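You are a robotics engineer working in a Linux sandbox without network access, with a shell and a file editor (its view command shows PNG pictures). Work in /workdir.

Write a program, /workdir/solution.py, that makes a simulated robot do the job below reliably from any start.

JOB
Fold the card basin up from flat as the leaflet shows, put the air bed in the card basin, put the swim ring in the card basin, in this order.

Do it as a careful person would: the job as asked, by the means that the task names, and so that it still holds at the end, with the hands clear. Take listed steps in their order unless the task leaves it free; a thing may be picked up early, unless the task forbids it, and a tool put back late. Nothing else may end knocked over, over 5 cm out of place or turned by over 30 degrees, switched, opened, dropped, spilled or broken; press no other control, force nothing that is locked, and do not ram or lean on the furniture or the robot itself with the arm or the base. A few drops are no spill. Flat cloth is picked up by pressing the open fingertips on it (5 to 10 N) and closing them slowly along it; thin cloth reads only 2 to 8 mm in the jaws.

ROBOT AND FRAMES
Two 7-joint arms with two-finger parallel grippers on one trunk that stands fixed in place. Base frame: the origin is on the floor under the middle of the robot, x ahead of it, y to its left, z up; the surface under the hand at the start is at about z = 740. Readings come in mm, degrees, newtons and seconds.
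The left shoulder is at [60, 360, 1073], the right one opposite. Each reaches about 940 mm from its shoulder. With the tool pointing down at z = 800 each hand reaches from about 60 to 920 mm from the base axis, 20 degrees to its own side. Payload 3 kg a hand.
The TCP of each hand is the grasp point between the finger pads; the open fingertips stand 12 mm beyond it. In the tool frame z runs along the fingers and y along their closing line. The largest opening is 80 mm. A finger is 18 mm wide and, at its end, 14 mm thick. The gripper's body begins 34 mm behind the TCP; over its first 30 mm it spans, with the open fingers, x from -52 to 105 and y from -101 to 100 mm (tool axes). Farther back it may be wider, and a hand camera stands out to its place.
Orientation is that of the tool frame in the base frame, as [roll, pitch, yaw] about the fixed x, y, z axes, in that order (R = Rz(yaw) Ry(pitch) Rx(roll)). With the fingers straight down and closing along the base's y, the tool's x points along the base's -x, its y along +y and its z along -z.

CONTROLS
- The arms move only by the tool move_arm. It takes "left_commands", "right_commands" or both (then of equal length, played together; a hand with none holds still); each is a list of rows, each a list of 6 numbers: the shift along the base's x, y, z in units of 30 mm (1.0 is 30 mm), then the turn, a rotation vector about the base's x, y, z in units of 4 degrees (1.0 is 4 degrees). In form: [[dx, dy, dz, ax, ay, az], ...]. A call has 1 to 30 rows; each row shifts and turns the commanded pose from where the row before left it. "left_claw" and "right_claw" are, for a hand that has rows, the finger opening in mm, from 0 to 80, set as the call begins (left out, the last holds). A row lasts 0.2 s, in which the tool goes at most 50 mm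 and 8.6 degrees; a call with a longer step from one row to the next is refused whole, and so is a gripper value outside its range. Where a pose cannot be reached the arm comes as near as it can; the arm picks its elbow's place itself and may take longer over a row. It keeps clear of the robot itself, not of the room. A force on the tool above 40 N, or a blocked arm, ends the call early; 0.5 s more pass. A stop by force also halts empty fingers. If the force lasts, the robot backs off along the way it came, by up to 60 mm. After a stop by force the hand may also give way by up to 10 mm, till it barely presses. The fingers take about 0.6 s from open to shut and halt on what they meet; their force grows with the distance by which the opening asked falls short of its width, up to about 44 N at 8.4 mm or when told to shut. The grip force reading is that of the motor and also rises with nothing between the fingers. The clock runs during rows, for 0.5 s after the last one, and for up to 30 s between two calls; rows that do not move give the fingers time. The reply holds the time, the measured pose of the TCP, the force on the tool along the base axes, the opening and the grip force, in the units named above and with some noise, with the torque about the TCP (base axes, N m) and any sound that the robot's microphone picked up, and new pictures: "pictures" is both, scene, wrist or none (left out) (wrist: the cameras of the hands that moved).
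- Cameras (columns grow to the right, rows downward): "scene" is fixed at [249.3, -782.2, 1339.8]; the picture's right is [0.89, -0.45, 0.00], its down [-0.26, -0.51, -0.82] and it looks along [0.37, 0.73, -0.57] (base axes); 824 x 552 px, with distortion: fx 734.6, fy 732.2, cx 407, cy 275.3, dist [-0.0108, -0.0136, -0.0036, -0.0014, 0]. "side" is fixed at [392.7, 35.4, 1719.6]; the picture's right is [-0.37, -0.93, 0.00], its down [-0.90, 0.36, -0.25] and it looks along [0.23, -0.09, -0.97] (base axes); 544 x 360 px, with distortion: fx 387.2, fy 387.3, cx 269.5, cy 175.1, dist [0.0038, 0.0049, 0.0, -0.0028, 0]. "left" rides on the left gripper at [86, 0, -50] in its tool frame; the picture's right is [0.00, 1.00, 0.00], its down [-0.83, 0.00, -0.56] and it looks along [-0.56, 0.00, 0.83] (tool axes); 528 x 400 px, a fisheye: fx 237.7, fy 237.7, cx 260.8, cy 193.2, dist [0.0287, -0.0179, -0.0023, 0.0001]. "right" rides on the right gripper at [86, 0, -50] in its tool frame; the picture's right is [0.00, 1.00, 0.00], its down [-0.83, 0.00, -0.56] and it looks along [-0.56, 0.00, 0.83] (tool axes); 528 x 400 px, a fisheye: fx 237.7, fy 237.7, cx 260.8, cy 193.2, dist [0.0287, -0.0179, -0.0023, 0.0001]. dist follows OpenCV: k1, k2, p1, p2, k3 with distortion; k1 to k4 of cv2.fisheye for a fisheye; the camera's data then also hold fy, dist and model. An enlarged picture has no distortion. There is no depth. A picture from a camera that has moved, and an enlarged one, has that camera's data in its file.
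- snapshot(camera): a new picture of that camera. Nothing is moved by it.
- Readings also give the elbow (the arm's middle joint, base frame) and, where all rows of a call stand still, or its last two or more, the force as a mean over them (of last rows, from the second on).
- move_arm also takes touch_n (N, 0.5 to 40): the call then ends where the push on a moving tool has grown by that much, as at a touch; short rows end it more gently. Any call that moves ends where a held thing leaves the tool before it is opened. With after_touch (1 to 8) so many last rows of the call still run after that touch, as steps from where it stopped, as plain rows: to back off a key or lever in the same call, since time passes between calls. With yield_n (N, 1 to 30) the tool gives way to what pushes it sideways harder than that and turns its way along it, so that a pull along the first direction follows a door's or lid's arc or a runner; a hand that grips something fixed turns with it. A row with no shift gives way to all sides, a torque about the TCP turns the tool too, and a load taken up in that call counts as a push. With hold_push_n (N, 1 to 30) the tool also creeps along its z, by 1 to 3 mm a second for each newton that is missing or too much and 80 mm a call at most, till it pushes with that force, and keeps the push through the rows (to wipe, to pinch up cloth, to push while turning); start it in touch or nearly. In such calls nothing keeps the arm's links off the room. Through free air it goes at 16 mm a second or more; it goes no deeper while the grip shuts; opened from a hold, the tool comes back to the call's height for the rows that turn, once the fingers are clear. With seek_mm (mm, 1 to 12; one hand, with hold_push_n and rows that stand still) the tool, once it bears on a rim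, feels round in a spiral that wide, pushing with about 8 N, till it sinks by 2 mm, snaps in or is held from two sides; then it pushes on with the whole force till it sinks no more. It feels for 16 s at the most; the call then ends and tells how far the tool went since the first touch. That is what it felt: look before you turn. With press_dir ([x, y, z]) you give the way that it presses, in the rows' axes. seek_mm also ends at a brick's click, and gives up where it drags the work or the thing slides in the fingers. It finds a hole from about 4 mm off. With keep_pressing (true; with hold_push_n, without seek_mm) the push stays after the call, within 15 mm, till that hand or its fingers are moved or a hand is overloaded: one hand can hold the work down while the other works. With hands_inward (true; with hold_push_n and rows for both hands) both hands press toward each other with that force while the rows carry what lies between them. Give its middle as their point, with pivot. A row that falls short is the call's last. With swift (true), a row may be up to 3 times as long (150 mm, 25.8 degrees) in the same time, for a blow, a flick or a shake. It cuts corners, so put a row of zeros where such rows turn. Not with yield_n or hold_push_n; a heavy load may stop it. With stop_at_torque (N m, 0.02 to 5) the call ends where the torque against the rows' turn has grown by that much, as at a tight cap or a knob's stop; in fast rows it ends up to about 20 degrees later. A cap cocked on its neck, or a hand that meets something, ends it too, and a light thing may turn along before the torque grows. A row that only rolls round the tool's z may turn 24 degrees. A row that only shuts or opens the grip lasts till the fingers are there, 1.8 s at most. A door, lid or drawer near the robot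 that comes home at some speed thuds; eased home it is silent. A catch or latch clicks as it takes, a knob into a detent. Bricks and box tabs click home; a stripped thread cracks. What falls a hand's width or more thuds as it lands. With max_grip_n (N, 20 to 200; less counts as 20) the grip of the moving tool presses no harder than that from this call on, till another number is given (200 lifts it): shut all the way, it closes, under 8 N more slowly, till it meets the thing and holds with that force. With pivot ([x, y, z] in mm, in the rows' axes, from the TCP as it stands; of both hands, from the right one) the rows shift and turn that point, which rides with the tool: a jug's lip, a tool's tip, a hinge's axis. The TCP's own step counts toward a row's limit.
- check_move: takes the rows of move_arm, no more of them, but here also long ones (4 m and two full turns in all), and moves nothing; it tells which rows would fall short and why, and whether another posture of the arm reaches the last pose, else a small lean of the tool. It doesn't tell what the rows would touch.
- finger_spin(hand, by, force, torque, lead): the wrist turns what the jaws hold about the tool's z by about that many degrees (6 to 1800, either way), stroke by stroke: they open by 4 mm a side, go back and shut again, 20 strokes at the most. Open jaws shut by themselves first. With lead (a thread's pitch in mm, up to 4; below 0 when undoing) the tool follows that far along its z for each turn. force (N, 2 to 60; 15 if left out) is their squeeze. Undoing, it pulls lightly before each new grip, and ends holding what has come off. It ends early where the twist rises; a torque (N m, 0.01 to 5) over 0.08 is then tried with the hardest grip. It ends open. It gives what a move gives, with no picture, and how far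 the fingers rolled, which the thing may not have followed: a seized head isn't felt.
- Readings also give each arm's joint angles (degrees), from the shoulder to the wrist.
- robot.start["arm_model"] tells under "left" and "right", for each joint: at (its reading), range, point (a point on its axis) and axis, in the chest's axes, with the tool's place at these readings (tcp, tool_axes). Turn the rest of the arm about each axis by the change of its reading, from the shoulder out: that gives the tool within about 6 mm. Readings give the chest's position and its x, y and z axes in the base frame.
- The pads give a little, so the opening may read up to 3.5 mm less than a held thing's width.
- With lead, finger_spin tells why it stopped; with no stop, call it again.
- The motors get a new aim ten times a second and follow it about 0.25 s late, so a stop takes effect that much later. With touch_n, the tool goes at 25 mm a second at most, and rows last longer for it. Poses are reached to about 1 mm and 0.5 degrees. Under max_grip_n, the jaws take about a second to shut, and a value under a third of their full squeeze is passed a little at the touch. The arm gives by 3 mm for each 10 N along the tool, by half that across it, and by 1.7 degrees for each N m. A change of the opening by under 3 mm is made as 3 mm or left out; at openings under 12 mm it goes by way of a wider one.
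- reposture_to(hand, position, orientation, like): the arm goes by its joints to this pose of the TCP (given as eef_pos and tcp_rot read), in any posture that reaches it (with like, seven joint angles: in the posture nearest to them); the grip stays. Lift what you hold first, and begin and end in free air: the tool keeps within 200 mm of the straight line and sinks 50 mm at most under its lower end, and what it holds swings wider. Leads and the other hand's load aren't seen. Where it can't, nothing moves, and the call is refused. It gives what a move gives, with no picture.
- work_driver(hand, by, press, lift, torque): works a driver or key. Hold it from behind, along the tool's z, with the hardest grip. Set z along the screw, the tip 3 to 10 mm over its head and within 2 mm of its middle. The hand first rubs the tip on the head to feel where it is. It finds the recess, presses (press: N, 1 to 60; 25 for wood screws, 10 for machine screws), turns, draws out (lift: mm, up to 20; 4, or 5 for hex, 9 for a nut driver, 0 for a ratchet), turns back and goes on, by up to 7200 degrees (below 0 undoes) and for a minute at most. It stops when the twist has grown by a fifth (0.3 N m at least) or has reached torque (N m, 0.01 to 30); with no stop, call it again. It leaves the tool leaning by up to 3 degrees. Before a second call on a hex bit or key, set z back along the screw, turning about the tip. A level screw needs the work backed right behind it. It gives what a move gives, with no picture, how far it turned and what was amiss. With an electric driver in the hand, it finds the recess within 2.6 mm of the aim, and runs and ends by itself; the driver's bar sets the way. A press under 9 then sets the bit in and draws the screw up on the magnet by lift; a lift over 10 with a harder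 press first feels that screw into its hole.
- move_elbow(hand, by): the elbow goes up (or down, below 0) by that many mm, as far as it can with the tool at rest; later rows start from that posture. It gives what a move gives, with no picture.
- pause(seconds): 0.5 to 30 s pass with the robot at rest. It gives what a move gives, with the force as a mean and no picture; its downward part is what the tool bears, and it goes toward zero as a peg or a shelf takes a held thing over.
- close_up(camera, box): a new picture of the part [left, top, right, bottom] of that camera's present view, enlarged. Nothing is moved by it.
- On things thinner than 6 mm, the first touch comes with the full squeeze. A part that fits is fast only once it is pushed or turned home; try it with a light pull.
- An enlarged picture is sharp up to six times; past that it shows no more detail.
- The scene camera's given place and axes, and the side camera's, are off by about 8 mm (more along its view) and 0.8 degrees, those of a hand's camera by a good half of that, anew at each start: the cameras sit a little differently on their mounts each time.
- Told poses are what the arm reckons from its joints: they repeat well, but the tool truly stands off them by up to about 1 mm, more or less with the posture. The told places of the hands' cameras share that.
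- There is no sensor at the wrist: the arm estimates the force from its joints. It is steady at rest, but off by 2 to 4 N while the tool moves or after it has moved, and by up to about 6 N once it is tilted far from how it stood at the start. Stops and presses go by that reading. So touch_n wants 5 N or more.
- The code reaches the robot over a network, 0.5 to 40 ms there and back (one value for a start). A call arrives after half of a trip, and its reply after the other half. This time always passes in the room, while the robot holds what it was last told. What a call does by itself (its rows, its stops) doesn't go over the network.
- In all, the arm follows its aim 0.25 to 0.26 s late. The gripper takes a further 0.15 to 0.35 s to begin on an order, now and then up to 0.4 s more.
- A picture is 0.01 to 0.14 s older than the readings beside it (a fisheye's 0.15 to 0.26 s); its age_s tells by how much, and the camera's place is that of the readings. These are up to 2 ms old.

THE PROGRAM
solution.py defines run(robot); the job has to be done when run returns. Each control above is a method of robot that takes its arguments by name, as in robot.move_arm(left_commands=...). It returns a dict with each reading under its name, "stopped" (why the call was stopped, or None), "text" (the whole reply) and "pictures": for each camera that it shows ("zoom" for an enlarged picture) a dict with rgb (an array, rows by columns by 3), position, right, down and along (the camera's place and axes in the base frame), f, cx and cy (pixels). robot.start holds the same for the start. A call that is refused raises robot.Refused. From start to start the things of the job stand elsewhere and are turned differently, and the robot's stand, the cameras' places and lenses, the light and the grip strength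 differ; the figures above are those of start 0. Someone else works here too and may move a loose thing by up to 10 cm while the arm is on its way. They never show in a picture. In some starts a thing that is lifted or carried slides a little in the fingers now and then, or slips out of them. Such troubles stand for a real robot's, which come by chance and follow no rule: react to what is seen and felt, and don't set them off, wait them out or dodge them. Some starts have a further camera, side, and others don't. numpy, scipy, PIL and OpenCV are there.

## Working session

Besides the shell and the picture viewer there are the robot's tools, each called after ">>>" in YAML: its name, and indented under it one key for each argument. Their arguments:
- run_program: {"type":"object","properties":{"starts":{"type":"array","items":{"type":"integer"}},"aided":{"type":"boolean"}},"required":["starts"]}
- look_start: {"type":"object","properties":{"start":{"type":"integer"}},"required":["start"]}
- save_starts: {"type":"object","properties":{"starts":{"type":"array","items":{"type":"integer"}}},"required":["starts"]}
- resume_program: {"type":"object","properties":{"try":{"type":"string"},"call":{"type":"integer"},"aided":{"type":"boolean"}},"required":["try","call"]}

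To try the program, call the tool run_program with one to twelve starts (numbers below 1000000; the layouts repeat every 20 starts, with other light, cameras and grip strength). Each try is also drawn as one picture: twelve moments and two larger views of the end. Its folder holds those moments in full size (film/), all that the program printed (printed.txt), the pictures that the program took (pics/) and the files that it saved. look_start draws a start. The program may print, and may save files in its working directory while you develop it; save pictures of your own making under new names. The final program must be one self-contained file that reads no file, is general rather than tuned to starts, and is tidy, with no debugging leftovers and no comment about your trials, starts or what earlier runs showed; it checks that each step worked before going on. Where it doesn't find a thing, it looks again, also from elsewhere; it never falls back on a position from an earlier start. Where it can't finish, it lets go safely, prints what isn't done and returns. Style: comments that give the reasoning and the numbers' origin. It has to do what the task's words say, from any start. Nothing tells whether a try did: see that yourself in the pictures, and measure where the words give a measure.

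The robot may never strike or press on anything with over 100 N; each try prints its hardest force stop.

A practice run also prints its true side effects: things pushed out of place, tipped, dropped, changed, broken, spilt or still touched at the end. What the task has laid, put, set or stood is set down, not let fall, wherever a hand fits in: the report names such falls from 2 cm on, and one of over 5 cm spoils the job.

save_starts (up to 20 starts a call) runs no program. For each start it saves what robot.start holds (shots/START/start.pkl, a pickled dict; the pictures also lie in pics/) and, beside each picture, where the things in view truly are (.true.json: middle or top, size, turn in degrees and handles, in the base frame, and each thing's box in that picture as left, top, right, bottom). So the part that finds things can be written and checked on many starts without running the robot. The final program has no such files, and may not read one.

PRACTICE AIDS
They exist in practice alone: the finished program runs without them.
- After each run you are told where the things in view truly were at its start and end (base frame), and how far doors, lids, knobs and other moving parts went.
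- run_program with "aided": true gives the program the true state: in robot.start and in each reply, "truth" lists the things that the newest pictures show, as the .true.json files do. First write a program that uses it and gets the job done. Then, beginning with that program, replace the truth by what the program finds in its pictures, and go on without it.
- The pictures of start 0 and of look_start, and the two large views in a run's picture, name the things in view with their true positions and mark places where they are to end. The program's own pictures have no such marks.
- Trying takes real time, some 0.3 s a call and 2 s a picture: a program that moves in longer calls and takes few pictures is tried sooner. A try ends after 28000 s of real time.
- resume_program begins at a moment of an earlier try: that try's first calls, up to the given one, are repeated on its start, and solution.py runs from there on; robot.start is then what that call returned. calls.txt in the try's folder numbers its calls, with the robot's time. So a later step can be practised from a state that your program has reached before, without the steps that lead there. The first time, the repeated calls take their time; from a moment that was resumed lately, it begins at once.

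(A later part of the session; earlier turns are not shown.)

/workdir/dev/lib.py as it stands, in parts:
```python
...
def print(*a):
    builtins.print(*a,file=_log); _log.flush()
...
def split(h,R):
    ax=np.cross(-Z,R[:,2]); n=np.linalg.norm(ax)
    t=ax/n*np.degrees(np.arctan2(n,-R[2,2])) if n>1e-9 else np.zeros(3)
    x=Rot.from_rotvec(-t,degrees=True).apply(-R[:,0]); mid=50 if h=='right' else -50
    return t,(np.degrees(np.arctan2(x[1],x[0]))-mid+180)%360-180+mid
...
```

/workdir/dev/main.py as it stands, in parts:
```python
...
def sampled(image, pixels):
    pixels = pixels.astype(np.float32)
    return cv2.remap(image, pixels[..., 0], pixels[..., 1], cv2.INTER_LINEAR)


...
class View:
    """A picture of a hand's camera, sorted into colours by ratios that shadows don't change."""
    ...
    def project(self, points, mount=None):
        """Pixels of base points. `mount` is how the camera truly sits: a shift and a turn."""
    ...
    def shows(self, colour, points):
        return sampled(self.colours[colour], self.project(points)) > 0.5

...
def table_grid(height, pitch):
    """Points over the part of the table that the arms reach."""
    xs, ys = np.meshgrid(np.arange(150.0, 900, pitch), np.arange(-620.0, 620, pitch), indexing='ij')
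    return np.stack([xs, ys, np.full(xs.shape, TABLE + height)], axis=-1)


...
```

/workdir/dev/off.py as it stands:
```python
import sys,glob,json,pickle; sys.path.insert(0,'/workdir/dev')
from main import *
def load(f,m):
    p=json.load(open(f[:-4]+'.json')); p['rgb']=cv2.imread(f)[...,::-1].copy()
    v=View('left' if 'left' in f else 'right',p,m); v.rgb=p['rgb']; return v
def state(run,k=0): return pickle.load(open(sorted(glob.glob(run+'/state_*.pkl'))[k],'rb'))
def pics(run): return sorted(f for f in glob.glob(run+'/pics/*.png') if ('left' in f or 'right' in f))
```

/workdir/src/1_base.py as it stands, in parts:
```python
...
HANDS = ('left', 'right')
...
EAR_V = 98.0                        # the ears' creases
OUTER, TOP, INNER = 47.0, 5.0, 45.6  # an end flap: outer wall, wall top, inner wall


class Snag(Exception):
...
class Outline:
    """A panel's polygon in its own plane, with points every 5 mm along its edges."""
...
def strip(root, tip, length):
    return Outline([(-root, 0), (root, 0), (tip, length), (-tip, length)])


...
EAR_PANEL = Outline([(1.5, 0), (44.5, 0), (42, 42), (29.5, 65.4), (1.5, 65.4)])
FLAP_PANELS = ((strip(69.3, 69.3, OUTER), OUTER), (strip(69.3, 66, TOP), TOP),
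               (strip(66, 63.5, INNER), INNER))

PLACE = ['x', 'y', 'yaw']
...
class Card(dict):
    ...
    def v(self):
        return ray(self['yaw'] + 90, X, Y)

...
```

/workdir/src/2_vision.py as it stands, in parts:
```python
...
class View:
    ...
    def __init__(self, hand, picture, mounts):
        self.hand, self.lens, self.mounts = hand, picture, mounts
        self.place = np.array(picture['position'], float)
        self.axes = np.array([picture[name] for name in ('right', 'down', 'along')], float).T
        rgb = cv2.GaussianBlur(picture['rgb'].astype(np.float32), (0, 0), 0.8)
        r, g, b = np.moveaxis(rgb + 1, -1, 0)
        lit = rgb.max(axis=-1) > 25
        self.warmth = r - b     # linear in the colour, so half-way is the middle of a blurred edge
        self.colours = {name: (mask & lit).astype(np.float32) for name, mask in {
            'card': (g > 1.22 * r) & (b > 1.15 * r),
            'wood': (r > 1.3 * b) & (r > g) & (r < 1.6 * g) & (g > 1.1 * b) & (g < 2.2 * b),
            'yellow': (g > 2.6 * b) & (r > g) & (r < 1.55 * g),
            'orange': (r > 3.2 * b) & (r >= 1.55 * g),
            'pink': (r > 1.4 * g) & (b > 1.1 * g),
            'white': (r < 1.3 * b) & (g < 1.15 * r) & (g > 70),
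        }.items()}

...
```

View /workdir/runs/062_start11/film.png

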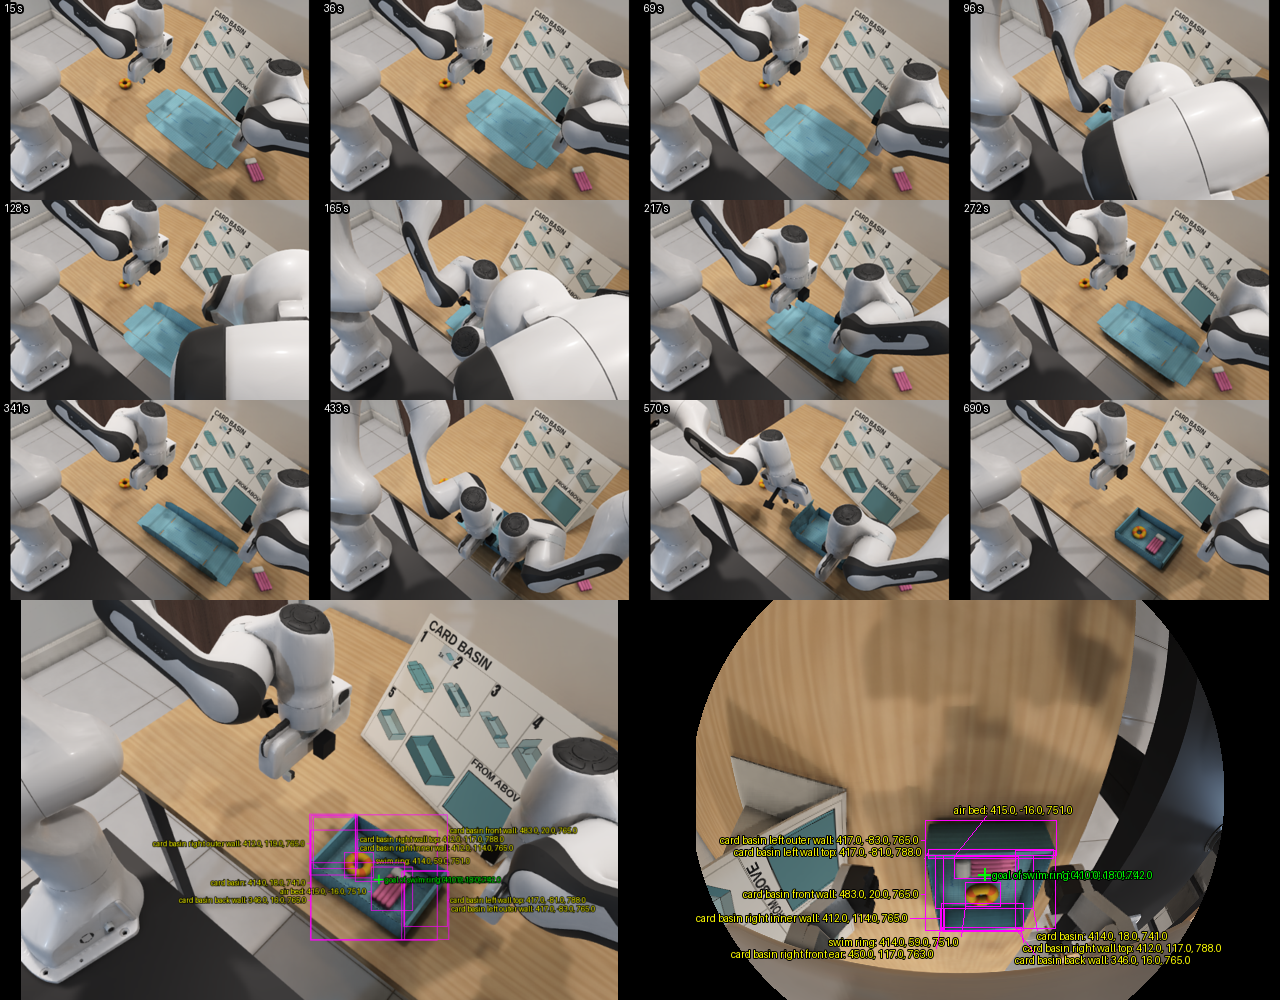

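```bash
cd /workdir && cat tmp/t1.py; cat > tmp/c1.py <<'P'
import sys; sys.path.insert(0,'/workdir/dev')
from off import *
E={**{s:275 for s in(1,11)},**{s:325 for s in(3,6,10,15,16,18)},**{s:375 for s in(7,9,17,19)},**{s:425 for s in(0,2,4,5,8,12,13,14)}}
m={h:np.zeros(6) for h in HANDS}
for d in sorted(glob.glob('shots/*'),key=lambda d:int(d.split('/')[1])):
    s=int(d.split('/')[1]); st=pickle.load(open(d+'/start.pkl','rb')); o=f'{s:3d}'
    for h in HANDS:
        p=st['pictures'][h]; v=View(h,p,m); rgb=cv2.GaussianBlur(p['rgb'].astype(np.float32),(0,0),.8)+1
        g=table_grid(0,4); px=v.project(g); c=np.stack([sampled(rgb[...,i].copy(),px) for i in range(3)],-1); ok=c.max(-1)>25
        e=E[s%20]; w=v.shows('wood',g)&(g[...,0]>e+20); f=ok&(g[...,0]<e-20)&(c.max(-1)>60); cy=v.shows('card',g)
        rb=c[...,0]/(c[...,2]+1e-6); rg=c[...,0]/(c[...,1]+1e-6)
        o+=f" | wood rb {np.percentile(rb[w],2):.2f} {np.median(rb[w]):.2f} rg {np.median(rg[w]):.2f} floor rb {np.median(rb[f]) if f.any() else 0:.2f} {np.percentile(rb[f],90) if f.any() else 0:.2f} card gr {np.median(1/rg[cy]) if cy.any() else 0:.2f} br {np.median(1/rb[cy]) if cy.any() else 0:.2f}"
    print(o)
P
python3 tmp/c1.py
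```

```text
import pickle,glob,json,time
exec(open('src/1_base.py').read()+open('src/2_vision.py').read())
ims=[]
for s in range(20):
    d=pickle.load(open(f'shots/{s}/start.pkl','rb'))
    T={}
    for f in glob.glob(f'shots/{s}/pics/*.true.json'):
        j=json.load(open(f))
        for t in (j if isinstance(j,list) else j['things']):
            if 'centre' in t and 'now' not in t: T[t['name']]=t
    m={h:np.zeros(6) for h in HANDS}
    vs=[View(h,d['pictures'][h],m) for h in HANDS]
    t0=time.time(); c=find_blank(vs); t1=time.time()
    c2=fine_fit(vs,c,PLACE,m); t2=time.time()
    t=T['card basin']; e=lambda c:(round(c['x']-t['centre'][0],1),round(c['y']-t['centre'][1],1),round(wrapped(c['yaw']-t['yaw']+90,180),1))
    print(s,*map(float,e(c)),'|',*map(float,e(c2)),[v.misfit(c2) for v in vs],find_edge(vs),f'{t1-t0:.1f} {t2-t1:.1f}')
    v=vs[1]; a=np.zeros((400,528,3),np.uint8)
    for k,col in dict(card=(255,200,0),wood=(60,110,150),yellow=(0,255,255),orange=(0,100,255),pink=(200,0,255),white=(255,255,255)).items(): a[v.colours[k]>0]=col
    ims.append(cv2.resize(a,(316,240),interpolation=cv2.INTER_AREA))
cv2.imwrite('tmp/v.png',np.vstack([np.hstack(ims[i:i+5]) for i in range(0,20,5)]))
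  0 | wood rb 1.45 1.80 rg 1.26 floor rb 0.00 0.00 card gr 1.36 br 1.39 | wood rb 1.39 1.67 rg 1.20 floor rb 1.00 1.02 card gr 1.42 br 1.49
  1 | wood rb 1.42 1.74 rg 1.22 floor rb 0.00 0.00 card gr 1.40 br 1.42 | wood rb 1.41 1.78 rg 1.22 floor rb 0.00 0.00 card gr 1.41 br 1.39
  2 | wood rb 1.44 1.55 rg 1.15 floor rb 0.96 0.98 card gr 1.44 br 1.56 | wood rb 1.51 1.72 rg 1.22 floor rb 1.06 1.09 card gr 1.35 br 1.41
  3 | wood rb 1.43 1.68 rg 1.25 floor rb 0.00 0.00 card gr 1.38 br 1.48 | wood rb 1.44 1.77 rg 1.30 floor rb 0.00 0.00 card gr 1.32 br 1.41
  4 | wood rb 1.56 1.74 rg 1.25 floor rb 1.06 1.07 card gr 1.35 br 1.42 | wood rb 1.51 1.69 rg 1.22 floor rb 1.03 1.06 card gr 1.38 br 1.46
  5 | wood rb 1.50 1.81 rg 1.21 floor rb 0.00 0.00 card gr 1.37 br 1.36 | wood rb 1.48 1.79 rg 1.22 floor rb 1.12 1.81 card gr 1.35 br 1.36
  6 | wood rb 1.45 1.93 rg 1.30 floor rb 1.21 1.23 card gr 1.31 br 1.29 | wood rb 1.57 1.80 rg 1.24 floor rb 0.00 0.00 card gr 1.36 br 1.36
  7 | wood rb 1.38 1.50 rg 1.15 floor rb 0.00 0.00 card gr 1.43 br 1.55 | wood rb 1.43 1.53 rg 1.17 floor rb 0.98 0.99 card gr 1.41 br 1.53
  8 | wood rb 1.54 1.87 rg 1.26 floor rb 1.13 1.14 card gr 1.37 br 1.38 | wood rb 1.45 1.81 rg 1.23 floor rb 1.08 1.12 card gr 1.40 br 1.43
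  9 | wood rb 1.61 1.94 rg 1.27 floor rb 1.14 1.17 card gr 1.36 br 1.35 | wood rb 1.51 1.88 rg 1.24 floor rb 0.00 0.00 card gr 1.38 br 1.39
 10 | wood rb 1.40 1.53 rg 1.19 floor rb 0.99 0.99 card gr 1.33 br 1.44 | wood rb 1.37 1.51 rg 1.16 floor rb 0.98 0.99 card gr 1.35 br 1.45
 11 | wood rb 1.48 1.78 rg 1.27 floor rb 0.00 0.00 card gr 1.35 br 1.45 | wood rb 1.50 1.95 rg 1.34 floor rb 0.00 0.00 card gr 1.30 br 1.35
 12 | wood rb 1.55 1.86 rg 1.26 floor rb 1.13 1.17 card gr 1.30 br 1.32 | wood rb 1.53 1.85 rg 1.27 floor rb 1.14 1.17 card gr 1.28 br 1.30
 13 | wood rb 1.46 1.87 rg 1.27 floor rb 0.00 0.00 card gr 1.36 br 1.40 | wood rb 1.47 1.87 rg 1.28 floor rb 1.10 1.12 card gr 1.35 br 1.39
 14 | wood rb 1.49 1.77 rg 1.22 floor rb 1.10 1.13 card gr 1.33 br 1.36 | wood rb 1.45 1.91 rg 1.28 floor rb 1.20 1.24 card gr 1.26 br 1.24
 15 | wood rb 1.44 1.75 rg 1.21 floor rb 0.00 0.00 card gr 1.34 br 1.34 | wood rb 1.37 1.57 rg 1.13 floor rb 0.98 1.00 card gr 1.43 br 1.49
 16 | wood rb 1.57 1.92 rg 1.28 floor rb 0.00 0.00 card gr 1.35 br 1.36 | wood rb 1.54 1.89 rg 1.26 floor rb 1.13 1.14 card gr 1.37 br 1.36
 17 | wood rb 1.48 1.69 rg 1.20 floor rb 1.05 1.08 card gr 1.41 br 1.42 | wood rb 1.59 1.77 rg 1.24 floor rb 1.09 1.11 card gr 1.37 br 1.37
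 18 | wood rb 1.55 1.71 rg 1.21 floor rb 1.06 1.06 card gr 1.41 br 1.47 | wood rb 1.61 1.79 rg 1.25 floor rb 0.00 0.00 card gr 1.37 br 1.40
 19 | wood rb 1.48 1.64 rg 1.17 floor rb 1.02 1.04 card gr 1.40 br 1.46 | wood rb 1.50 1.67 rg 1.19 floor rb 0.00 0.00 card gr 1.39 br 1.43
```

```bash
cd /workdir && python3 - <<'P'
f='src/2_vision.py'; s=open(f).read()
s=s.replace('''        lit = rgb.max(axis=-1) > 25
''','''        lit = rgb.max(axis=-1) > 25
        table = lit & (r > 1.35 * b) & (r > g) & (r < 1.6 * g) & (g < 2.2 * b)
        if table.sum() > 2000:
            # Each camera has its own cast: balance it to the wood's hue in neutral light.
            r, b = r * 1.23 / np.median((r / g)[table]), b * np.median((g / b)[table]) / 1.44
''')
s=s.replace("'wood': (r > 1.3 * b)","'wood': (r > 1.35 * b)")
open(f,'w').write(s)
f='src/1_base.py'; s=open(f).read()
s=s.replace('''FLAP_PANELS = ((strip(69.3, 69.3, OUTER), OUTER), (strip(69.3, 66, TOP), TOP),
               (strip(66, 63.5, INNER), INNER))
''','''TABBED_HALF = [(66, 0), (63.5, INNER), (47, INNER), (47, INNER + TAB), (25, INNER + TAB), (25, INNER)]
INNER_PANEL = Outline(TABBED_HALF + [(-u, out) for u, out in reversed(TABBED_HALF)])
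FLAP_PANELS = ((strip(69.3, 69.3, OUTER), OUTER), (strip(69.3, 66, TOP), TOP), (INNER_PANEL, INNER))
''')
s=s.replace('''wall top, inner wall
''','''wall top, inner wall
TAB = 1.7                           # the two tabs on the inner wall's edge
''')
open(f,'w').write(s)
P
./mk dev && python3 tmp/t1.py
```

```text
0 0.9 -2.3 -1.0 | -0.3 -2.8 -0.4 [(217, 0), (221, 0)] 430.06363636363636 0.2 0.1
1 -0.7 -0.1 -1.0 | -5.5 -1.0 -0.3 [(226, 0), (226, 0)] None 0.3 0.2
2 4.1 -3.0 0.0 | 4.7 -3.8 -0.3 [(198, 0), (192, 0)] 430.8501291989664 0.2 0.1
3 -0.6 -3.4 -1.0 | -1.8 -3.0 0.3 [(226, 0), (227, 0)] None 0.2 0.2
4 -0.8 -1.9 -1.0 | 0.9 -0.8 -0.2 [(216, 0), (213, 0)] 432.7604166666667 0.2 0.1
5 -0.8 -0.2 -1.0 | -5.2 -2.5 -0.8 [(226, 0), (221, 0)] 372.6241610738255 0.2 0.1
6 -8.3 1.0 0.0 | -7.0 -0.4 0.6 [(224, 0), (222, 0)] 322.64383561643837 0.2 0.1
7 1.3 -0.4 -1.0 | 1.6 -0.3 -0.1 [(226, 0), (223, 0)] 382.0508474576271 0.2 0.1
8 -2.6 -0.5 -2.0 | 3.7 2.7 -0.7 [(228, 0), (223, 0)] 428.3909090909091 0.2 0.1
9 0.9 -4.3 0.0 | 1.2 0.5 -0.1 [(223, 0), (222, 0)] 380.7909090909091 0.2 0.2
10 2.8 -1.4 1.0 | -5.7 -4.7 0.6 [(220, 0), (199, 0)] 325.49056603773585 0.2 0.2
11 4.4 2.1 0.0 | 3.4 3.0 0.2 [(209, 0), (111, 0)] None 0.2 0.2
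12 -0.3 0.7 1.0 | -2.0 5.1 0.8 [(219, 0), (226, 0)] 427.4507042253521 0.2 0.1
13 -1.1 -5.2 0.0 | -7.5 1.7 -0.0 [(190, 0), (213, 0)] 424.3707865168539 0.2 0.2
14 -3.4 2.4 0.0 | -5.6 2.4 -0.1 [(219, 0), (223, 0)] 418.39285714285717 0.2 0.1
15 -3.8 -0.2 0.0 | -5.8 1.3 -0.2 [(122, 0), (226, 0)] 324.87368421052633 0.2 0.2
16 -0.7 3.1 2.0 | -0.7 1.6 0.8 [(225, 0), (224, 0)] 332.910447761194 0.2 0.1
17 -1.4 -1.6 0.0 | -4.6 0.4 0.1 [(196, 0), (200, 0)] 375.57950530035333 0.2 0.1
18 -4.8 0.3 1.0 | 2.1 0.9 -0.8 [(195, 0), (210, 0)] None 0.2 0.1
19 2.2 -0.8 -1.0 | 0.0 -3.8 0.1 [(227, 0), (195, 0)] 381.0 0.2 0.1
```

>>> run_program:
  starts: [0,3,7,1]
  aided: true

```text
start 0: the program ran to its end; ended at 187 s after 124 calls; force stops 0; side effects: none; picture: runs/063_start0/film.png
truly, at the start (base frame, mm): card basin middle [687.0, -103.0, 741.0], turned -135.0 degrees; air bed middle [637.0, -419.0, 749.0], turned 126.0 degrees; card basin top [690.0, -106.0, 742.0], turned -135.0 degrees; swim ring middle [621.0, 143.0, 749.0], turned -82.0 degrees; card basin left front ear middle [715.0, 52.0, 741.0], turned to 0.0 degrees (shut 90.0, open 0.0); card basin front wall middle [622.0, -37.0, 741.0], turned to 0.0 degrees (shut 90.0, open 0.0); card basin right inner wall middle [562.0, -226.0, 741.0], turned to 0.0 degrees (shut 90.0, open 0.0); card basin left wall top middle [794.0, 3.0, 741.0], turned to 0.0 degrees (shut 90.0, open 0.0); card basin left outer wall middle [776.0, -16.0, 741.0], turned to 0.0 degrees (shut 90.0, open 0.0); card basin left inner wall middle [812.0, 20.0, 741.0], turned to 0.0 degrees (shut 90.0, open 0.0); card basin right wall top middle [580.0, -208.0, 741.0], turned to 0.0 degrees (shut 90.0, open 0.0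); card basin right back ear middle [659.0, -258.0, 741.0], turned to 0.0 degrees (shut 90.0, open 0.0); card basin right outer wall middle [598.0, -190.0, 741.0], turned to 0.0 degrees (shut 90.0, open 0.0); card basin right front ear middle [532.0, -129.0, 741.0], turned to 0.0 degrees (shut 90.0, open 0.0); card basin left back ear middle [842.0, -77.0, 741.0], turned to 0.0 degrees (shut 90.0, open 0.0); card basin back wall middle [752.0, -169.0, 741.0], turned to -0.0 degrees (shut 90.0, open 0.0)
truly, at the end (base frame, mm): card basin middle [521.0, 46.0, 741.0], turned 167.0 degrees; air bed middle [637.0, -419.0, 749.0], turned 126.0 degrees; card basin top [520.0, 43.0, 742.0], turned 167.0 degrees; swim ring middle [561.0, 357.0, 749.0], turned -82.0 degrees; card basin front wall middle [540.0, 130.0, 757.0], turned to 44.0 degrees (shut 90.0, open 0.0); card basin right front ear middle [414.0, 157.0, 756.0], turned to 0.0 degrees (shut 90.0, open 0.0); card basin back wall middle [501.0, -43.0, 741.0], turned to 0.1 degrees (shut 90.0, open 0.0); card basin left back ear middle [627.0, -70.0, 741.0], turned to 0.4 degrees (shut 90.0, open 0.0); card basin right back ear middle [376.0, -14.0, 741.0], turned to -0.0 degrees (shut 90.0, open 0.0); card basin right outer wall middle [400.0, 74.0, 741.0], turned to -0.2 degrees (shut 90.0, open 0.0); card basin left front ear middle [665.0, 101.0, 756.0], turned to -0.1 degrees (shut 90.0, open 0.0); card basin right wall top middle [375.0, 79.0, 741.0], turned to 0.1 degrees (shut 90.0, open 0.0); card basin right inner wall middle [350.0, 85.0, 741.0], turned to -0.0 degrees (shut 90.0, open 0.0); card basin left outer wall middle [643.0, 19.0, 741.0], turned to 0.1 degrees (shut 90.0, open 0.0); card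 basin left wall top middle [668.0, 13.0, 741.0], turned to 0.1 degrees (shut 90.0, open 0.0); card basin left inner wall middle [693.0, 8.0, 741.0], turned to 0.0 degrees (shut 90.0, open 0.0)
truly, parts that move: card basin left front ear turns from 90 (shut) to 0 (open) degrees: 0 at the start, -0.1 to 0.1 on the way, -0.1 at the end; card basin front wall turns from 90 (shut) to 0 (open) degrees: 0 at the start, 0 to 78 on the way, 44 at the end; card basin right inner wall turns from 90 (shut) to 0 (open) degrees: 0 at the start, 0 to 0 on the way, -0 at the end; card basin left wall top turns from 90 (shut) to 0 (open) degrees: 0 at the start, 0 to 0.1 on the way, 0.1 at the end; card basin left outer wall turns from 90 (shut) to 0 (open) degrees: 0 at the start, -0.1 to 0.3 on the way, 0.1 at the end; card basin left inner wall turns from 90 (shut) to 0 (open) degrees: 0 at the start, 0 to 0 on the way, 0 at the end; card basin right wall top turns from 90 (shut) to 0 (open) degrees: 0 at the start, 0 to 0.2 on the way, 0.1 at the end; card basin right back ear turns from 90 (shut) to 0 (open) degrees: 0 at the start, 0 to 0.2 on the way, -0 at the end
lift the first long wall: a pose is out of reach
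lift the first long wall: the long wall is not in the jaws
lift the first long wall: the long wall is not in the jaws
Stopped: the card is not seen in any shape that it should have. Not done: fold the card basin, put the air bed in it, put the swim ring in it

start 3: the program ran to its end; ended at 778 s after 444 calls; force stops 3, the hardest at 44 N; side effects: none; picture: runs/063_start3/film.png
truly, at the start (base frame, mm): card basin middle [568.0, -106.0, 741.0], turned 92.0 degrees; air bed middle [601.0, -362.0, 749.0], turned 178.0 degrees; card basin top [565.0, -106.0, 742.0], turned 92.0 degrees; swim ring middle [513.0, 273.0, 749.0], turned -103.0 degrees; card basin left inner wall middle [576.0, -282.0, 741.0], turned to 0.0 degrees (shut 90.0, open 0.0); card basin left wall top middle [575.0, -256.0, 741.0], turned to 0.0 degrees (shut 90.0, open 0.0); card basin left back ear middle [483.0, -238.0, 741.0], turned to 0.0 degrees (shut 90.0, open 0.0); card basin left outer wall middle [574.0, -230.0, 741.0], turned to 0.0 degrees (shut 90.0, open 0.0); card basin left front ear middle [664.0, -231.0, 741.0], turned to 0.0 degrees (shut 90.0, open 0.0); card basin back wall middle [476.0, -110.0, 741.0], turned to -0.0 degrees (shut 90.0, open 0.0); card basin right inner wall middle [561.0, 69.0, 741.0], turned to 0.0 degrees (shut 90.0, open 0.0); card basin front wall middle [661.0, -102.0, 741.0], turned to 0.0 degrees (shut 90.0, open 0.0); tower staircase middle [675.0, -550.0, 775.0], turned -90.0 degrees; card basin right wall top middle [562.0, 44.0, 741.0], turned to 0.0 degrees (shut 90.0, open 0.0); card basin right outer wall middle [563.0, 18.0, 741.0], turned to 0.0 degrees (shut 90.0, open 0.0); card basin right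 front ear middle [654.0, 26.0, 741.0], turned to 0.0 degrees (shut 90.0, open 0.0)
truly, at the end (base frame, mm): card basin middle [424.0, 23.0, 741.0], turned -92.0 degrees; air bed middle [425.0, -10.0, 751.0], turned 86.0 degrees; card basin top [428.0, 23.0, 742.0], turned -92.0 degrees; swim ring middle [426.0, 65.0, 751.0], turned 164.0 degrees; card basin right wall top middle [421.0, -75.0, 788.0], turned to 89.2 degrees (shut 90.0, open 0.0); card basin left wall top middle [428.0, 122.0, 788.0], turned to 87.8 degrees (shut 90.0, open 0.0); card basin right back ear middle [460.0, -77.0, 763.0], turned to 89.6 degrees (shut 90.0, open 0.0); card basin right outer wall middle [421.0, -78.0, 765.0], turned to 89.5 degrees (shut 90.0, open 0.0); card basin left outer wall middle [428.0, 124.0, 765.0], turned to 89.4 degrees (shut 90.0, open 0.0); card basin right inner wall middle [422.0, -73.0, 765.0], turned to 91.4 degrees (shut 90.0, open 0.0); card basin left back ear middle [466.0, 121.0, 763.0], turned to 89.6 degrees (shut 90.0, open 0.0); card basin left inner wall middle [427.0, 119.0, 765.0], turned to 91.3 degrees (shut 90.0, open 0.0); card basin left front ear middle [389.0, 123.0, 763.0], turned to 89.6 degrees (shut 90.0, open 0.0); card basin right front ear middle [383.0, -74.0, 763.0], turned to 89.6 degrees (shut 90.0, open 0.0); card basin back wall middle [493.0, 21.0, 765.0], turned to 89.3 degrees (shut 90.0, open 0.0); card basin front wall middle [356.0, 25.0, 765.0], turned to 89.3 degrees (shut 90.0, open 0.0)
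truly, parts that move: card basin left inner wall turns from 90 (shut) to 0 (open) degrees: 0 at the start, -3.2 to 105 on the way, 91.3 at the end; card basin left wall top turns from 90 (shut) to 0 (open) degrees: 0 at the start, 0 to 96.8 on the way, 87.8 at the end; card basin left back ear turns from 90 (shut) to 0 (open) degrees: 0 at the start, -11.1 to 151.9 on the way, 89.6 at the end; card basin left outer wall turns from 90 (shut) to 0 (open) degrees: 0 at the start, 0 to 90.5 on the way, 89.4 at the end; card basin left front ear turns from 90 (shut) to 0 (open) degrees: 0 at the start, -9 to 152.7 on the way, 89.6 at the end; card basin back wall turns from 90 (shut) to 0 (open) degrees: -0 at the start, -0 to 146.2 on the way, 89.3 at the end; card basin right inner wall turns from 90 (shut) to 0 (open) degrees: 0 at the start, 0 to 104.3 on the way, 91.4 at the end; card basin front wall turns from 90 (shut) to 0 (open) degrees: 0 at the start, 0 to 145.2 on the way, 89.3 at the end
lift the second long wall: stopped in row 25 (left hand): the force on the tool passed its limit at 40 N (the readings are from after the stop); the commanded pose is now the measured one
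raise an end wall: the long wall is not in the jaws
close an end wall: stopped in row 22 (left hand): the force on the tool passed its limit at 43 N (the readings are from after the stop); the commanded pose is now the measured one
close an end wall: stopped in row 23 (left hand): the force on the tool passed its limit at 44 N (the readings are from after the stop); the commanded pose is now the measured one
Done: the basin is folded, with the air bed and the swim ring in it.

start 7: the program ran to its end; ended at 195 s after 126 calls; force stops 0; side effects: none; picture: runs/063_start7/film.png
truly, at the start (base frame, mm): card basin middle [626.0, 11.0, 741.0], turned 107.0 degrees; air bed middle [619.0, -314.0, 749.0], turned 54.0 degrees; card basin top [622.0, 10.0, 742.0], turned 107.0 degrees; swim ring middle [615.0, 313.0, 749.0], turned -58.0 degrees; card basin left back ear middle [578.0, -139.0, 741.0], turned to 0.0 degrees (shut 90.0, open 0.0); card basin right inner wall middle [574.0, 179.0, 741.0], turned to 0.0 degrees (shut 90.0, open 0.0); card basin right front ear middle [674.0, 161.0, 741.0], turned to 0.0 degrees (shut 90.0, open 0.0); card basin right wall top middle [581.0, 155.0, 741.0], turned to 0.0 degrees (shut 90.0, open 0.0); card basin right outer wall middle [589.0, 130.0, 741.0], turned to 0.0 degrees (shut 90.0, open 0.0); card basin left inner wall middle [678.0, -157.0, 741.0], turned to 0.0 degrees (shut 90.0, open 0.0); card basin left wall top middle [671.0, -132.0, 741.0], turned to 0.0 degrees (shut 90.0, open 0.0); card basin left outer wall middle [663.0, -108.0, 741.0], turned to 0.0 degrees (shut 90.0, open 0.0); card basin back wall middle [538.0, -16.0, 741.0], turned to -0.0 degrees (shut 90.0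, open 0.0); card basin right back ear middle [501.0, 107.0, 741.0], turned to 0.0 degrees (shut 90.0, open 0.0); card basin front wall middle [714.0, 39.0, 741.0], turned to 0.0 degrees (shut 90.0, open 0.0); card basin left front ear middle [751.0, -85.0, 741.0], turned to 0.0 degrees (shut 90.0, open 0.0)
truly, at the end (base frame, mm): card basin middle [471.0, 49.0, 741.0], turned -27.0 degrees; air bed middle [619.0, -314.0, 749.0], turned 54.0 degrees; card basin top [473.0, 53.0, 742.0], turned -27.0 degrees; swim ring middle [615.0, 313.0, 749.0], turned -58.0 degrees; card basin left back ear middle [396.0, 183.0, 757.0], turned to -0.1 degrees (shut 90.0, open 0.0); card basin back wall middle [510.0, 124.0, 759.0], turned to 48.3 degrees (shut 90.0, open 0.0); card basin right front ear middle [544.0, -90.0, 741.0], turned to 0.5 degrees (shut 90.0, open 0.0); card basin front wall middle [429.0, -32.0, 741.0], turned to 0.3 degrees (shut 90.0, open 0.0); card basin left outer wall middle [361.0, 107.0, 741.0], turned to 0.0 degrees (shut 90.0, open 0.0); card basin left wall top middle [338.0, 119.0, 741.0], turned to 0.1 degrees (shut 90.0, open 0.0); card basin left inner wall middle [315.0, 131.0, 741.0], turned to -0.0 degrees (shut 90.0, open 0.0); card basin right outer wall middle [582.0, -8.0, 741.0], turned to 0.0 degrees (shut 90.0, open 0.0); card basin right wall top middle [605.0, -20.0, 741.0], turned to 0.2 degrees (shut 90.0, open 0.0); card basin right inner wall middle [627.0, -32.0, 741.0], turned to -0.0 degrees (shut 90.0, open 0.0); card basin left front ear middle [315.0, 28.0, 741.0], turned to 0.1 degrees (shut 90.0, open 0.0); card basin right back ear middle [624.0, 64.0, 757.0], turned to -0.1 degrees (shut 90.0, open 0.0)
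truly, parts that move: card basin left back ear turns from 90 (shut) to 0 (open) degrees: 0 at the start, -0.1 to 0 on the way, -0.1 at the end; card basin right inner wall turns from 90 (shut) to 0 (open) degrees: 0 at the start, 0 to 0 on the way, -0 at the end; card basin right front ear turns from 90 (shut) to 0 (open) degrees: 0 at the start, 0 to 0.5 on the way, 0.5 at the end; card basin right wall top turns from 90 (shut) to 0 (open) degrees: 0 at the start, 0 to 0.2 on the way, 0.2 at the end; card basin right outer wall turns from 90 (shut) to 0 (open) degrees: 0 at the start, 0 to 0.1 on the way, 0 at the end; card basin left inner wall turns from 90 (shut) to 0 (open) degrees: 0 at the start, 0 to 0 on the way, -0 at the end; card basin left wall top turns from 90 (shut) to 0 (open) degrees: 0 at the start, 0 to 0.1 on the way, 0.1 at the end; card basin left outer wall turns from 90 (shut) to 0 (open) degrees: 0 at the start, 0 to 0.1 on the way, 0 at the end
lift the first long wall: a pose is out of reach
lift the first long wall: a pose is out of reach
lift the first long wall: a pose is out of reach
lift the first long wall: a pose is out of reach
Stopped: could not lift the first long wall. Not done: fold the card basin, put the air bed in it, put the swim ring in it

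start 1: the program ran to its end; ended at 175 s after 136 calls; force stops 8, the hardest at 57 N; side effects: none; picture: runs/063_start1/film.png
truly, at the start (base frame, mm): card basin middle [516.0, -136.0, 741.0], turned 108.0 degrees; air bed middle [545.0, -416.0, 749.0], turned 168.0 degrees; card basin top [513.0, -137.0, 742.0], turned 108.0 degrees; swim ring middle [525.0, 131.0, 749.0], turned -93.0 degrees; card basin right inner wall middle [463.0, 31.0, 741.0], turned to 0.0 degrees (shut 90.0, open 0.0); card basin right wall top middle [471.0, 7.0, 741.0], turned to 0.0 degrees (shut 90.0, open 0.0); card basin right outer wall middle [479.0, -18.0, 741.0], turned to 0.0 degrees (shut 90.0, open 0.0); card basin right front ear middle [564.0, 14.0, 741.0], turned to 0.0 degrees (shut 90.0, open 0.0); card basin right back ear middle [391.0, -41.0, 741.0], turned to 0.0 degrees (shut 90.0, open 0.0); card basin left inner wall middle [570.0, -303.0, 741.0], turned to 0.0 degrees (shut 90.0, open 0.0); card basin left back ear middle [469.0, -286.0, 741.0], turned to 0.0 degrees (shut 90.0, open 0.0); card basin left wall top middle [562.0, -279.0, 741.0], turned to 0.0 degrees (shut 90.0, open 0.0); card basin left outer wall middle [554.0, -255.0, 741.0], turned to 0.0 degrees (shut 90.0, open 0.0); card basin front wall middle [604.0, -108.0, 741.0], turned to 0.0 degrees (shut 90.0, open 0.0); card basin back wall middle [429.0, -164.0, 741.0], turned to -0.0 degrees (shut 90.0, open 0.0); card basin left front ear middle [642.0, -231.0, 741.0], turned to 0.0 degrees (shut 90.0, open 0.0)
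truly, at the end (base frame, mm): card basin middle [431.0, -2.0, 741.0], turned 101.0 degrees; air bed middle [545.0, -416.0, 749.0], turned 168.0 degrees; card basin top [427.0, -3.0, 742.0], turned 101.0 degrees; swim ring middle [451.0, 344.0, 749.0], turned -93.0 degrees; card basin left inner wall middle [464.0, -175.0, 741.0], turned to -0.0 degrees (shut 90.0, open 0.0); card basin right inner wall middle [399.0, 171.0, 741.0], turned to 0.0 degrees (shut 90.0, open 0.0); card basin left wall top middle [459.0, -150.0, 741.0], turned to 0.1 degrees (shut 90.0, open 0.0); card basin right wall top middle [403.0, 146.0, 741.0], turned to 0.3 degrees (shut 90.0, open 0.0); card basin right front ear middle [496.0, 141.0, 741.0], turned to 0.1 degrees (shut 90.0, open 0.0); card basin right outer wall middle [408.0, 120.0, 741.0], turned to -0.0 degrees (shut 90.0, open 0.0); card basin left outer wall middle [455.0, -124.0, 741.0], turned to 0.0 degrees (shut 90.0, open 0.0); card basin left back ear middle [366.0, -145.0, 741.0], turned to 0.0 degrees (shut 90.0, open 0.0); card basin left front ear middle [544.0, -111.0, 741.0], turned to 0.4 degrees (shut 90.0, open 0.0); card basin right back ear middle [318.0, 107.0, 741.0], turned to 0.0 degrees (shut 90.0, open 0.0); card basin front wall middle [522.0, 15.0, 741.0], turned to 0.1 degrees (shut 90.0, open 0.0); card basin back wall middle [341.0, -19.0, 741.0], turned to 0.0 degrees (shut 90.0, open 0.0)
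truly, parts that move: card basin right inner wall turns from 90 (shut) to 0 (open) degrees: 0 at the start, 0 to 0 on the way, 0 at the end; card basin right wall top turns from 90 (shut) to 0 (open) degrees: 0 at the start, 0 to 0.3 on the way, 0.3 at the end; card basin right outer wall turns from 90 (shut) to 0 (open) degrees: 0 at the start, 0 to 0 on the way, -0 at the end; card basin right front ear turns from 90 (shut) to 0 (open) degrees: 0 at the start, 0 to 0.1 on the way, 0.1 at the end; card basin right back ear turns from 90 (shut) to 0 (open) degrees: 0 at the start, 0 to 0 on the way, 0 at the end; card basin left inner wall turns from 90 (shut) to 0 (open) degrees: 0 at the start, 0 to 0 on the way, -0 at the end; card basin left back ear turns from 90 (shut) to 0 (open) degrees: 0 at the start, 0 to 0 on the way, 0 at the end; card basin left wall top turns from 90 (shut) to 0 (open) degrees: 0 at the start, 0 to 0.1 on the way, 0.1 at the end
draw the blank to the table's edge: stopped in row 5 (right hand): the force on the tool passed its limit at 40 N (the readings are from after the stop); the commanded pose is now the measured one
draw the blank to the table's edge: stopped in row 6 (right hand): the force on the tool passed its limit at 57 N (the readings are from after the stop); the commanded pose is now the measured one
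draw the blank to the table's edge: stopped in row 5 (right hand): the force on the tool passed its limit at 47 N (the readings are from after the stop); the commanded pose is now the measured one
draw the blank to the table's edge: stopped in row 6 (right hand): the force on the tool passed its limit at 43 N (the readings are from after the stop); the commanded pose is now the measured one
draw the blank to the table's edge: stopped in row 2 (right hand): the force on the tool passed its limit at 40 N (the readings are from after the stop); the commanded pose is now the measured one
draw the blank to the table's edge: stopped in row 5 (right hand): the force on the tool passed its limit at 40 N (the readings are from after the stop); the commanded pose is now the measured one
draw the blank to the table's edge: stopped in row 5 (right hand): the force on the tool passed its limit at 42 N (the readings are from after the stop); the commanded pose is now the measured one
draw the blank to the table's edge: stopped in row 3 (right hand): the force on the tool passed its limit at 40 N (the readings are from after the stop); the commanded pose is now the measured one
Stopped: could not draw the blank to the table's edge. Not done: fold the card basin, put the air bed in it, put the swim ring in it
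```

```bash
cd /workdir; ./lg 063_start0 | cut -c1-210; ./lg 063_start3 | grep -v '^ *true\|==' | cut -c1-210;  ./lg 063_start3 | grep 'true\|==' | cut -c1-130 | tail -42
```

```text
### runs/063_start0/
== #11 survey est (687.3,-102.2,-45.3) W 0 0   bed(638,-416)e(1,3) ring(621,143)e(0,0)
        true (687.0,-103.0,-45.0) W 0 0
   edge 431.4162062615101 {'left': [4.26, 0.04, -1.55, 0.29, -0.09, -0.35], 'right': [3.5, 0.72, 2.58, -0.35, 0.04, -0.06]}
#20 [29] set_down:811 l:(562,357,757) F(0,0,1) w52.8 s31(129,-63,34,43) >> stopped in row 4 (left hand): the force on the tool changed by as much as was asked; the commanded pose now lies on the row's line, as 
== #32 look est (687.3,-102.3,-45.3) W 0 1 E 0 0 -1 -1 R -1 1 1 L 1 -1 -1   bed(638,-415)e(1,4) ring(561,356)e(0,-1)
        true (687.0,-103.0,-45.0) W 0 0
== #43 look est (623.4,-31.7,-24.2) W 1 2 E -1 0 -1 0 R 0 -1 0 L 3 -3 -3   bed(638,-415)e(1,4) ring(561,356)e(0,-1)
        true (623.0,-32.0,-24.0) W 0 0
== #54 look est (545.3,44.4,-2.9) W 2 3 E -1 -1 -1 -1 R 0 0 1 L 3 -3 -2   bed(638,-415)e(1,4) ring(561,356)e(0,-1)
        true (545.0,45.0,-3.0) W 0 0
== #65 look est (525.5,49.3,-0.1) W -4 1 E 1 1 0 0 R -5 33 -27 L 2 -3 -1   bed(638,-415)e(1,4) ring(561,354)e(0,-3)
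        true (525.0,49.0,0.0) W 0 0
#78 [123] swing_round:976 r:(493,153,805) F(0,-1,-1) w1.8 s-151(23,-41,113,73) >> right hand out of reach, approached as far as the arm can: row 25 (row 25: the arm is stretched; short by 8.0 mm and 3.0 degrees
!! lift the first long wall: a pose is out of reach
#79 [124] let_go:728 r:(494,154,807) F(0,0,-2) w29.8 s-151(25,-41,112,74) >> right hand out of reach, approached as far as the arm can: row 4 (row 4: the arm is stretched; short by 13.0 mm and 0.0 degrees)
== #86 look est (517.8,46.6,-104.3) W 82 0 E 7 -1 0 1 R -5 33 -27 L 1 -3 2   bed(638,-415)e(1,4) ring(561,357)e(0,0)
        true (519.0,47.0,-104.0) W 48 0 E 0 0 0 1 R 0 0 0 L 0 0 0
!! lift the first long wall: the long wall is not in the jaws
== #98 look est (519.0,41.1,-101.9) W 86 0 E 7 -5 0 1 R -5 27 -27 L -5 -2 16   bed(638,-415)e(1,4) ring(562,356)e(1,-1)
        true (521.0,41.0,-102.0) W 44 0
!! lift the first long wall: the long wall is not in the jaws
!! Stopped: the card is not seen in any shape that it should have. Not done: fold the card basin, put the air bed in it, put the swim ring in it
### runs/063_start3/
   edge 332.74050632911394 {'left': [5.64, 0.58, -1.39, 0.26, -0.19, 0.19], 'right': [0.11, 2.85, 1.89, -0.28, 0.29, 0.24]}
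#80 [136] scoop:946 l:(426,107,755) F(1,1,5) w75.6 s33(138,-72,34,-6) r:(374,-1,792) F(-1,1,-1) w80.0 s28(139,-96,41,35) >> stopped in row 25 (left hand): the force on the tool passed its limit at 40 N (the rea
!! lift the second long wall: stopped in row 25 (left hand): the force on the tool passed its limit at 40 N (the readings are from after the stop)
!! raise an end wall: the long wall is not in the jaws
#328 [592] roll_end:1127 l:(427,120,800) F(-1,3,6) w39.7 s71(143,-91,60,82) r:(354,-51,775) F(0,-1,0) w1.7 s43(142,-82,44,12) >> stopped in row 22 (left hand): the force on the tool passed its limit at 43 N (th
!! close an end wall: stopped in row 22 (left hand): the force on the tool passed its limit at 43 N (the readings are from after the stop)
#344 [620] roll_end:1127 l:(428,120,801) F(-1,2,7) w39.7 s71(142,-90,61,82) r:(354,-51,775) F(0,-1,0) w1.7 s42(142,-81,42,12) >> stopped in row 23 (left hand): the force on the tool passed its limit at 44 N (th
!! close an end wall: stopped in row 23 (left hand): the force on the tool passed its limit at 44 N (the readings are from after the stop)
#363 [654] seat_tabs:1151 l:(428,120,762) F(-3,-2,1) w7.4 s69(139,-93,65,85) r:(354,-50,775) F(0,4,0) w1.7 s42(142,-81,42,12) >> stopped in row 4 (left hand): the held thing left the tool
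#369 [666] seat_tabs:1153 l:(428,120,755) F(-3,3,14) w7.2 s68(138,-94,64,85) r:(354,-50,775) F(0,2,0) w29.8 s42(142,-81,42,12) >> heard: click, click
#393 [710] seat_tabs:1153 l:(358,101,775) F(0,1,1) w29.8 s43(148,-85,42,6) r:(423,-75,755) F(-1,-1,9) w6.7 s69(134,-93,64,93) >> heard: click, click
#412 [739] set_down:811 r:(425,-10,758) F(0,0,1) w39.7 s40(128,-71,42,91) >> stopped in row 5 (right hand): the force on the tool changed by as much as was asked; the commanded pose now lies on the row's line, 
#433 [769] set_down:811 l:(426,64,759) F(-1,1,2) w51.9 s48(133,-80,47,-2) >> stopped in row 5 (left hand): the force on the tool changed by as much as was asked; the commanded pose now lies on the row's line, a
!! Done: the basin is folded, with the air bed and the swim ring in it.
== #100 look est (431.6,53.2,2.1) W 27 57 E 0 0 0 0 R 1 -16 14 L -1 3 0   bed(600,-361)e(-1,1) ring(464,354)e(2,0)
        true (431.0,52.0,2.0) W 28 58 E 1 0 0 0 R 0 0 0 L 0 0 0
== #111 look est (426.1,50.9,0.3) W 27 57 E 0 0 0 0 R 0 -16 16 L -3 4 1   bed(600,-361)e(-1,1) ring(465,353)e(3,-1)
        true (426.0,50.0,1.0) W 28 58 E 1 0 0 0 R 0 0 0 L 0 0 0
== #132 look est (422.4,18.7,-0.0) W 61 57 E 0 0 0 0 R 1 -14 13 L -2 4 0   bed(600,-361)e(-1,1) ring(464,354)e(2,0)
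        true (422.0,18.0,0.0) W 58 58 E 1 0 0 0 R 0 0 0 L 0 0 0
== #139 look est (422.8,18.2,-0.1) W 61 57 E 0 0 0 0 R 0 -13 14 L -3 5 1   bed(600,-361)e(-1,1) ring(464,354)e(2,0)
        true (422.0,18.0,0.0) W 58 58 E 1 0 0 0 R 0 0 0 L 0 0 0
== #154 look est (425.0,17.9,-0.1) W 62 86 E 0 0 -1 -1 R 0 -13 13 L -2 4 0   bed(600,-361)e(-1,1) ring(464,354)e(2,0)
        true (424.0,17.0,0.0) W 58 87 E 1 0 -1 -1 R 0 0 0 L 0 0 0
== #169 look est (425.5,17.4,-0.3) W 87 83 E -1 -1 -1 -1 R 0 -13 14 L -3 4 0   bed(600,-361)e(-1,1) ring(464,354)e(2,0)
        true (425.0,17.0,0.0) W 86 84 E -1 -1 -1 -1 R 0 0 0 L 0 0 0
== #185 look est (426.7,17.5,-0.6) W 86 83 E -1 91 -1 -1 R 1 -14 14 L -2 3 0   bed(600,-361)e(-1,1) ring(464,354)e(2,0)
        true (426.0,17.0,0.0) W 87 84 E -1 90 -1 -1 R 0 0 0 L 0 0 0
== #201 look est (427.2,17.8,-1.1) W 86 87 E -1 91 -1 91 R 1 -13 14 L 0 1 -1   bed(600,-361)e(-1,1) ring(464,354)e(2,0)
        true (426.0,17.0,-1.0) W 86 87 E -1 90 -1 90 R 0 0 0 L 0 0 0
== #217 look est (427.3,17.3,-1.4) W 86 87 E 93 91 -1 92 R 0 -14 15 L -1 1 1   bed(600,-361)e(-1,1) ring(464,354)e(2,0)
        true (427.0,17.0,-1.0) W 87 87 E 90 90 -1 90 R 0 0 0 L 0 0 0
== #233 look est (428.0,16.9,-1.5) W 86 87 E 94 91 92 91 R 1 -15 15 L 0 0 1   bed(600,-361)e(-1,1) ring(464,354)e(2,0)
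        true (427.0,16.0,-1.0) W 87 87 E 90 90 89 90 R 0 0 0 L 0 0 0
== #252 look est (429.4,16.6,-1.9) W 85 87 E 92 90 87 91 R 2 -9 8 L 48 54 -1   bed(600,-361)e(-1,1) ring(464,354)e(2,0)
        true (429.0,16.0,-2.0) W 87 87 E 90 90 89 90 R 1 1 0 L 51 48 2
== #271 look est (471.9,-63.1,13.4) W 85 88 E 90 90 87 92 R 0 -5 8 L 8 44 1   bed(600,-361)e(-1,1) ring(464,354)e(2,0)
        true (471.0,-64.0,14.0) W 87 87 E 90 90 89 90 R 1 1 0 L 14 38 -2
== #283 look est (422.6,18.2,-0.5) W 83 87 E 92 90 87 92 R 1 -6 5 L 14 50 -15   bed(598,-361)e(-3,1) ring(464,354)e(2,0)
        true (421.0,18.0,0.0) W 85 87 E 90 90 89 90 R 0 1 0 L 14 38 -2
== #302 look est (423.4,16.7,-0.7) W 83 87 E 92 89 87 90 R 49 55 0 L 15 46 -15   bed(598,-361)e(-3,1) ring(464,354)e(2,0)
        true (423.0,18.0,0.0) W 87 87 E 90 90 89 90 R 51 49 2 L 15 38 -2
== #321 look est (424.9,21.4,-1.0) W 83 86 E 92 89 87 90 R 45 54 0 L 33 59 -3   bed(598,-361)e(-3,1) ring(464,354)e(2,0)
        true (424.0,22.0,-1.0) W 87 87 E 90 90 89 89 R 45 49 1 L 36 54 1
== #337 look est (425.6,21.8,-1.2) W 84 86 E 92 90 87 90 R 44 54 0 L 34 63 -6   bed(598,-361)e(-3,1) ring(464,354)e(2,0)
        true (425.0,22.0,-1.0) W 87 87 E 90 90 89 90 R 45 49 1 L 36 55 1
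== #353 look est (425.7,21.9,-1.4) W 84 86 E 92 90 87 89 R 44 55 -1 L 34 67 -8   bed(598,-361)e(-3,1) ring(464,354)e(2,0)
        true (425.0,22.0,-1.0) W 87 87 E 90 90 89 90 R 45 49 1 L 36 56 1
== #377 look est (425.7,23.9,-1.7) W 86 88 E 92 90 87 90 R 42 55 -2 L 90 90 90   bed(598,-361)e(-3,1) ring(464,354)e(2,0)
        true (425.0,22.0,-1.0) W 87 88 E 90 90 89 90 R 45 49 1 L 89 88 91
== #401 look est (425.7,25.1,-2.0) W 79 89 E 90 90 90 90 R 90 90 90 L 90 90 90   bed(598,-361)e(-3,1) ring(464,354)e(2,0)
        true (424.0,23.0,-2.0) W 89 89 E 90 90 90 90 R 90 89 91 L 89 88 91
== #423 look est (425.6,25.3,-2.0) W 79 89 E 90 90 90 90 R 90 90 90 L 90 90 90   bed(425,-3)e(0,7) ring(464,354)e(2,0)
        true (424.0,23.0,-2.0) W 89 89 E 90 90 90 90 R 90 89 91 L 89 88 91
== #444 look est (425.4,22.6,-2.1) W 80 89 E 90 90 90 90 R 90 90 90 L 90 90 90   bed(425,-3)e(0,7) ring(427,67)e(1,2)
        true (424.0,23.0,-2.0) W 89 89 E 90 90 90 90 R 90 89 91 L 89 88 91
```

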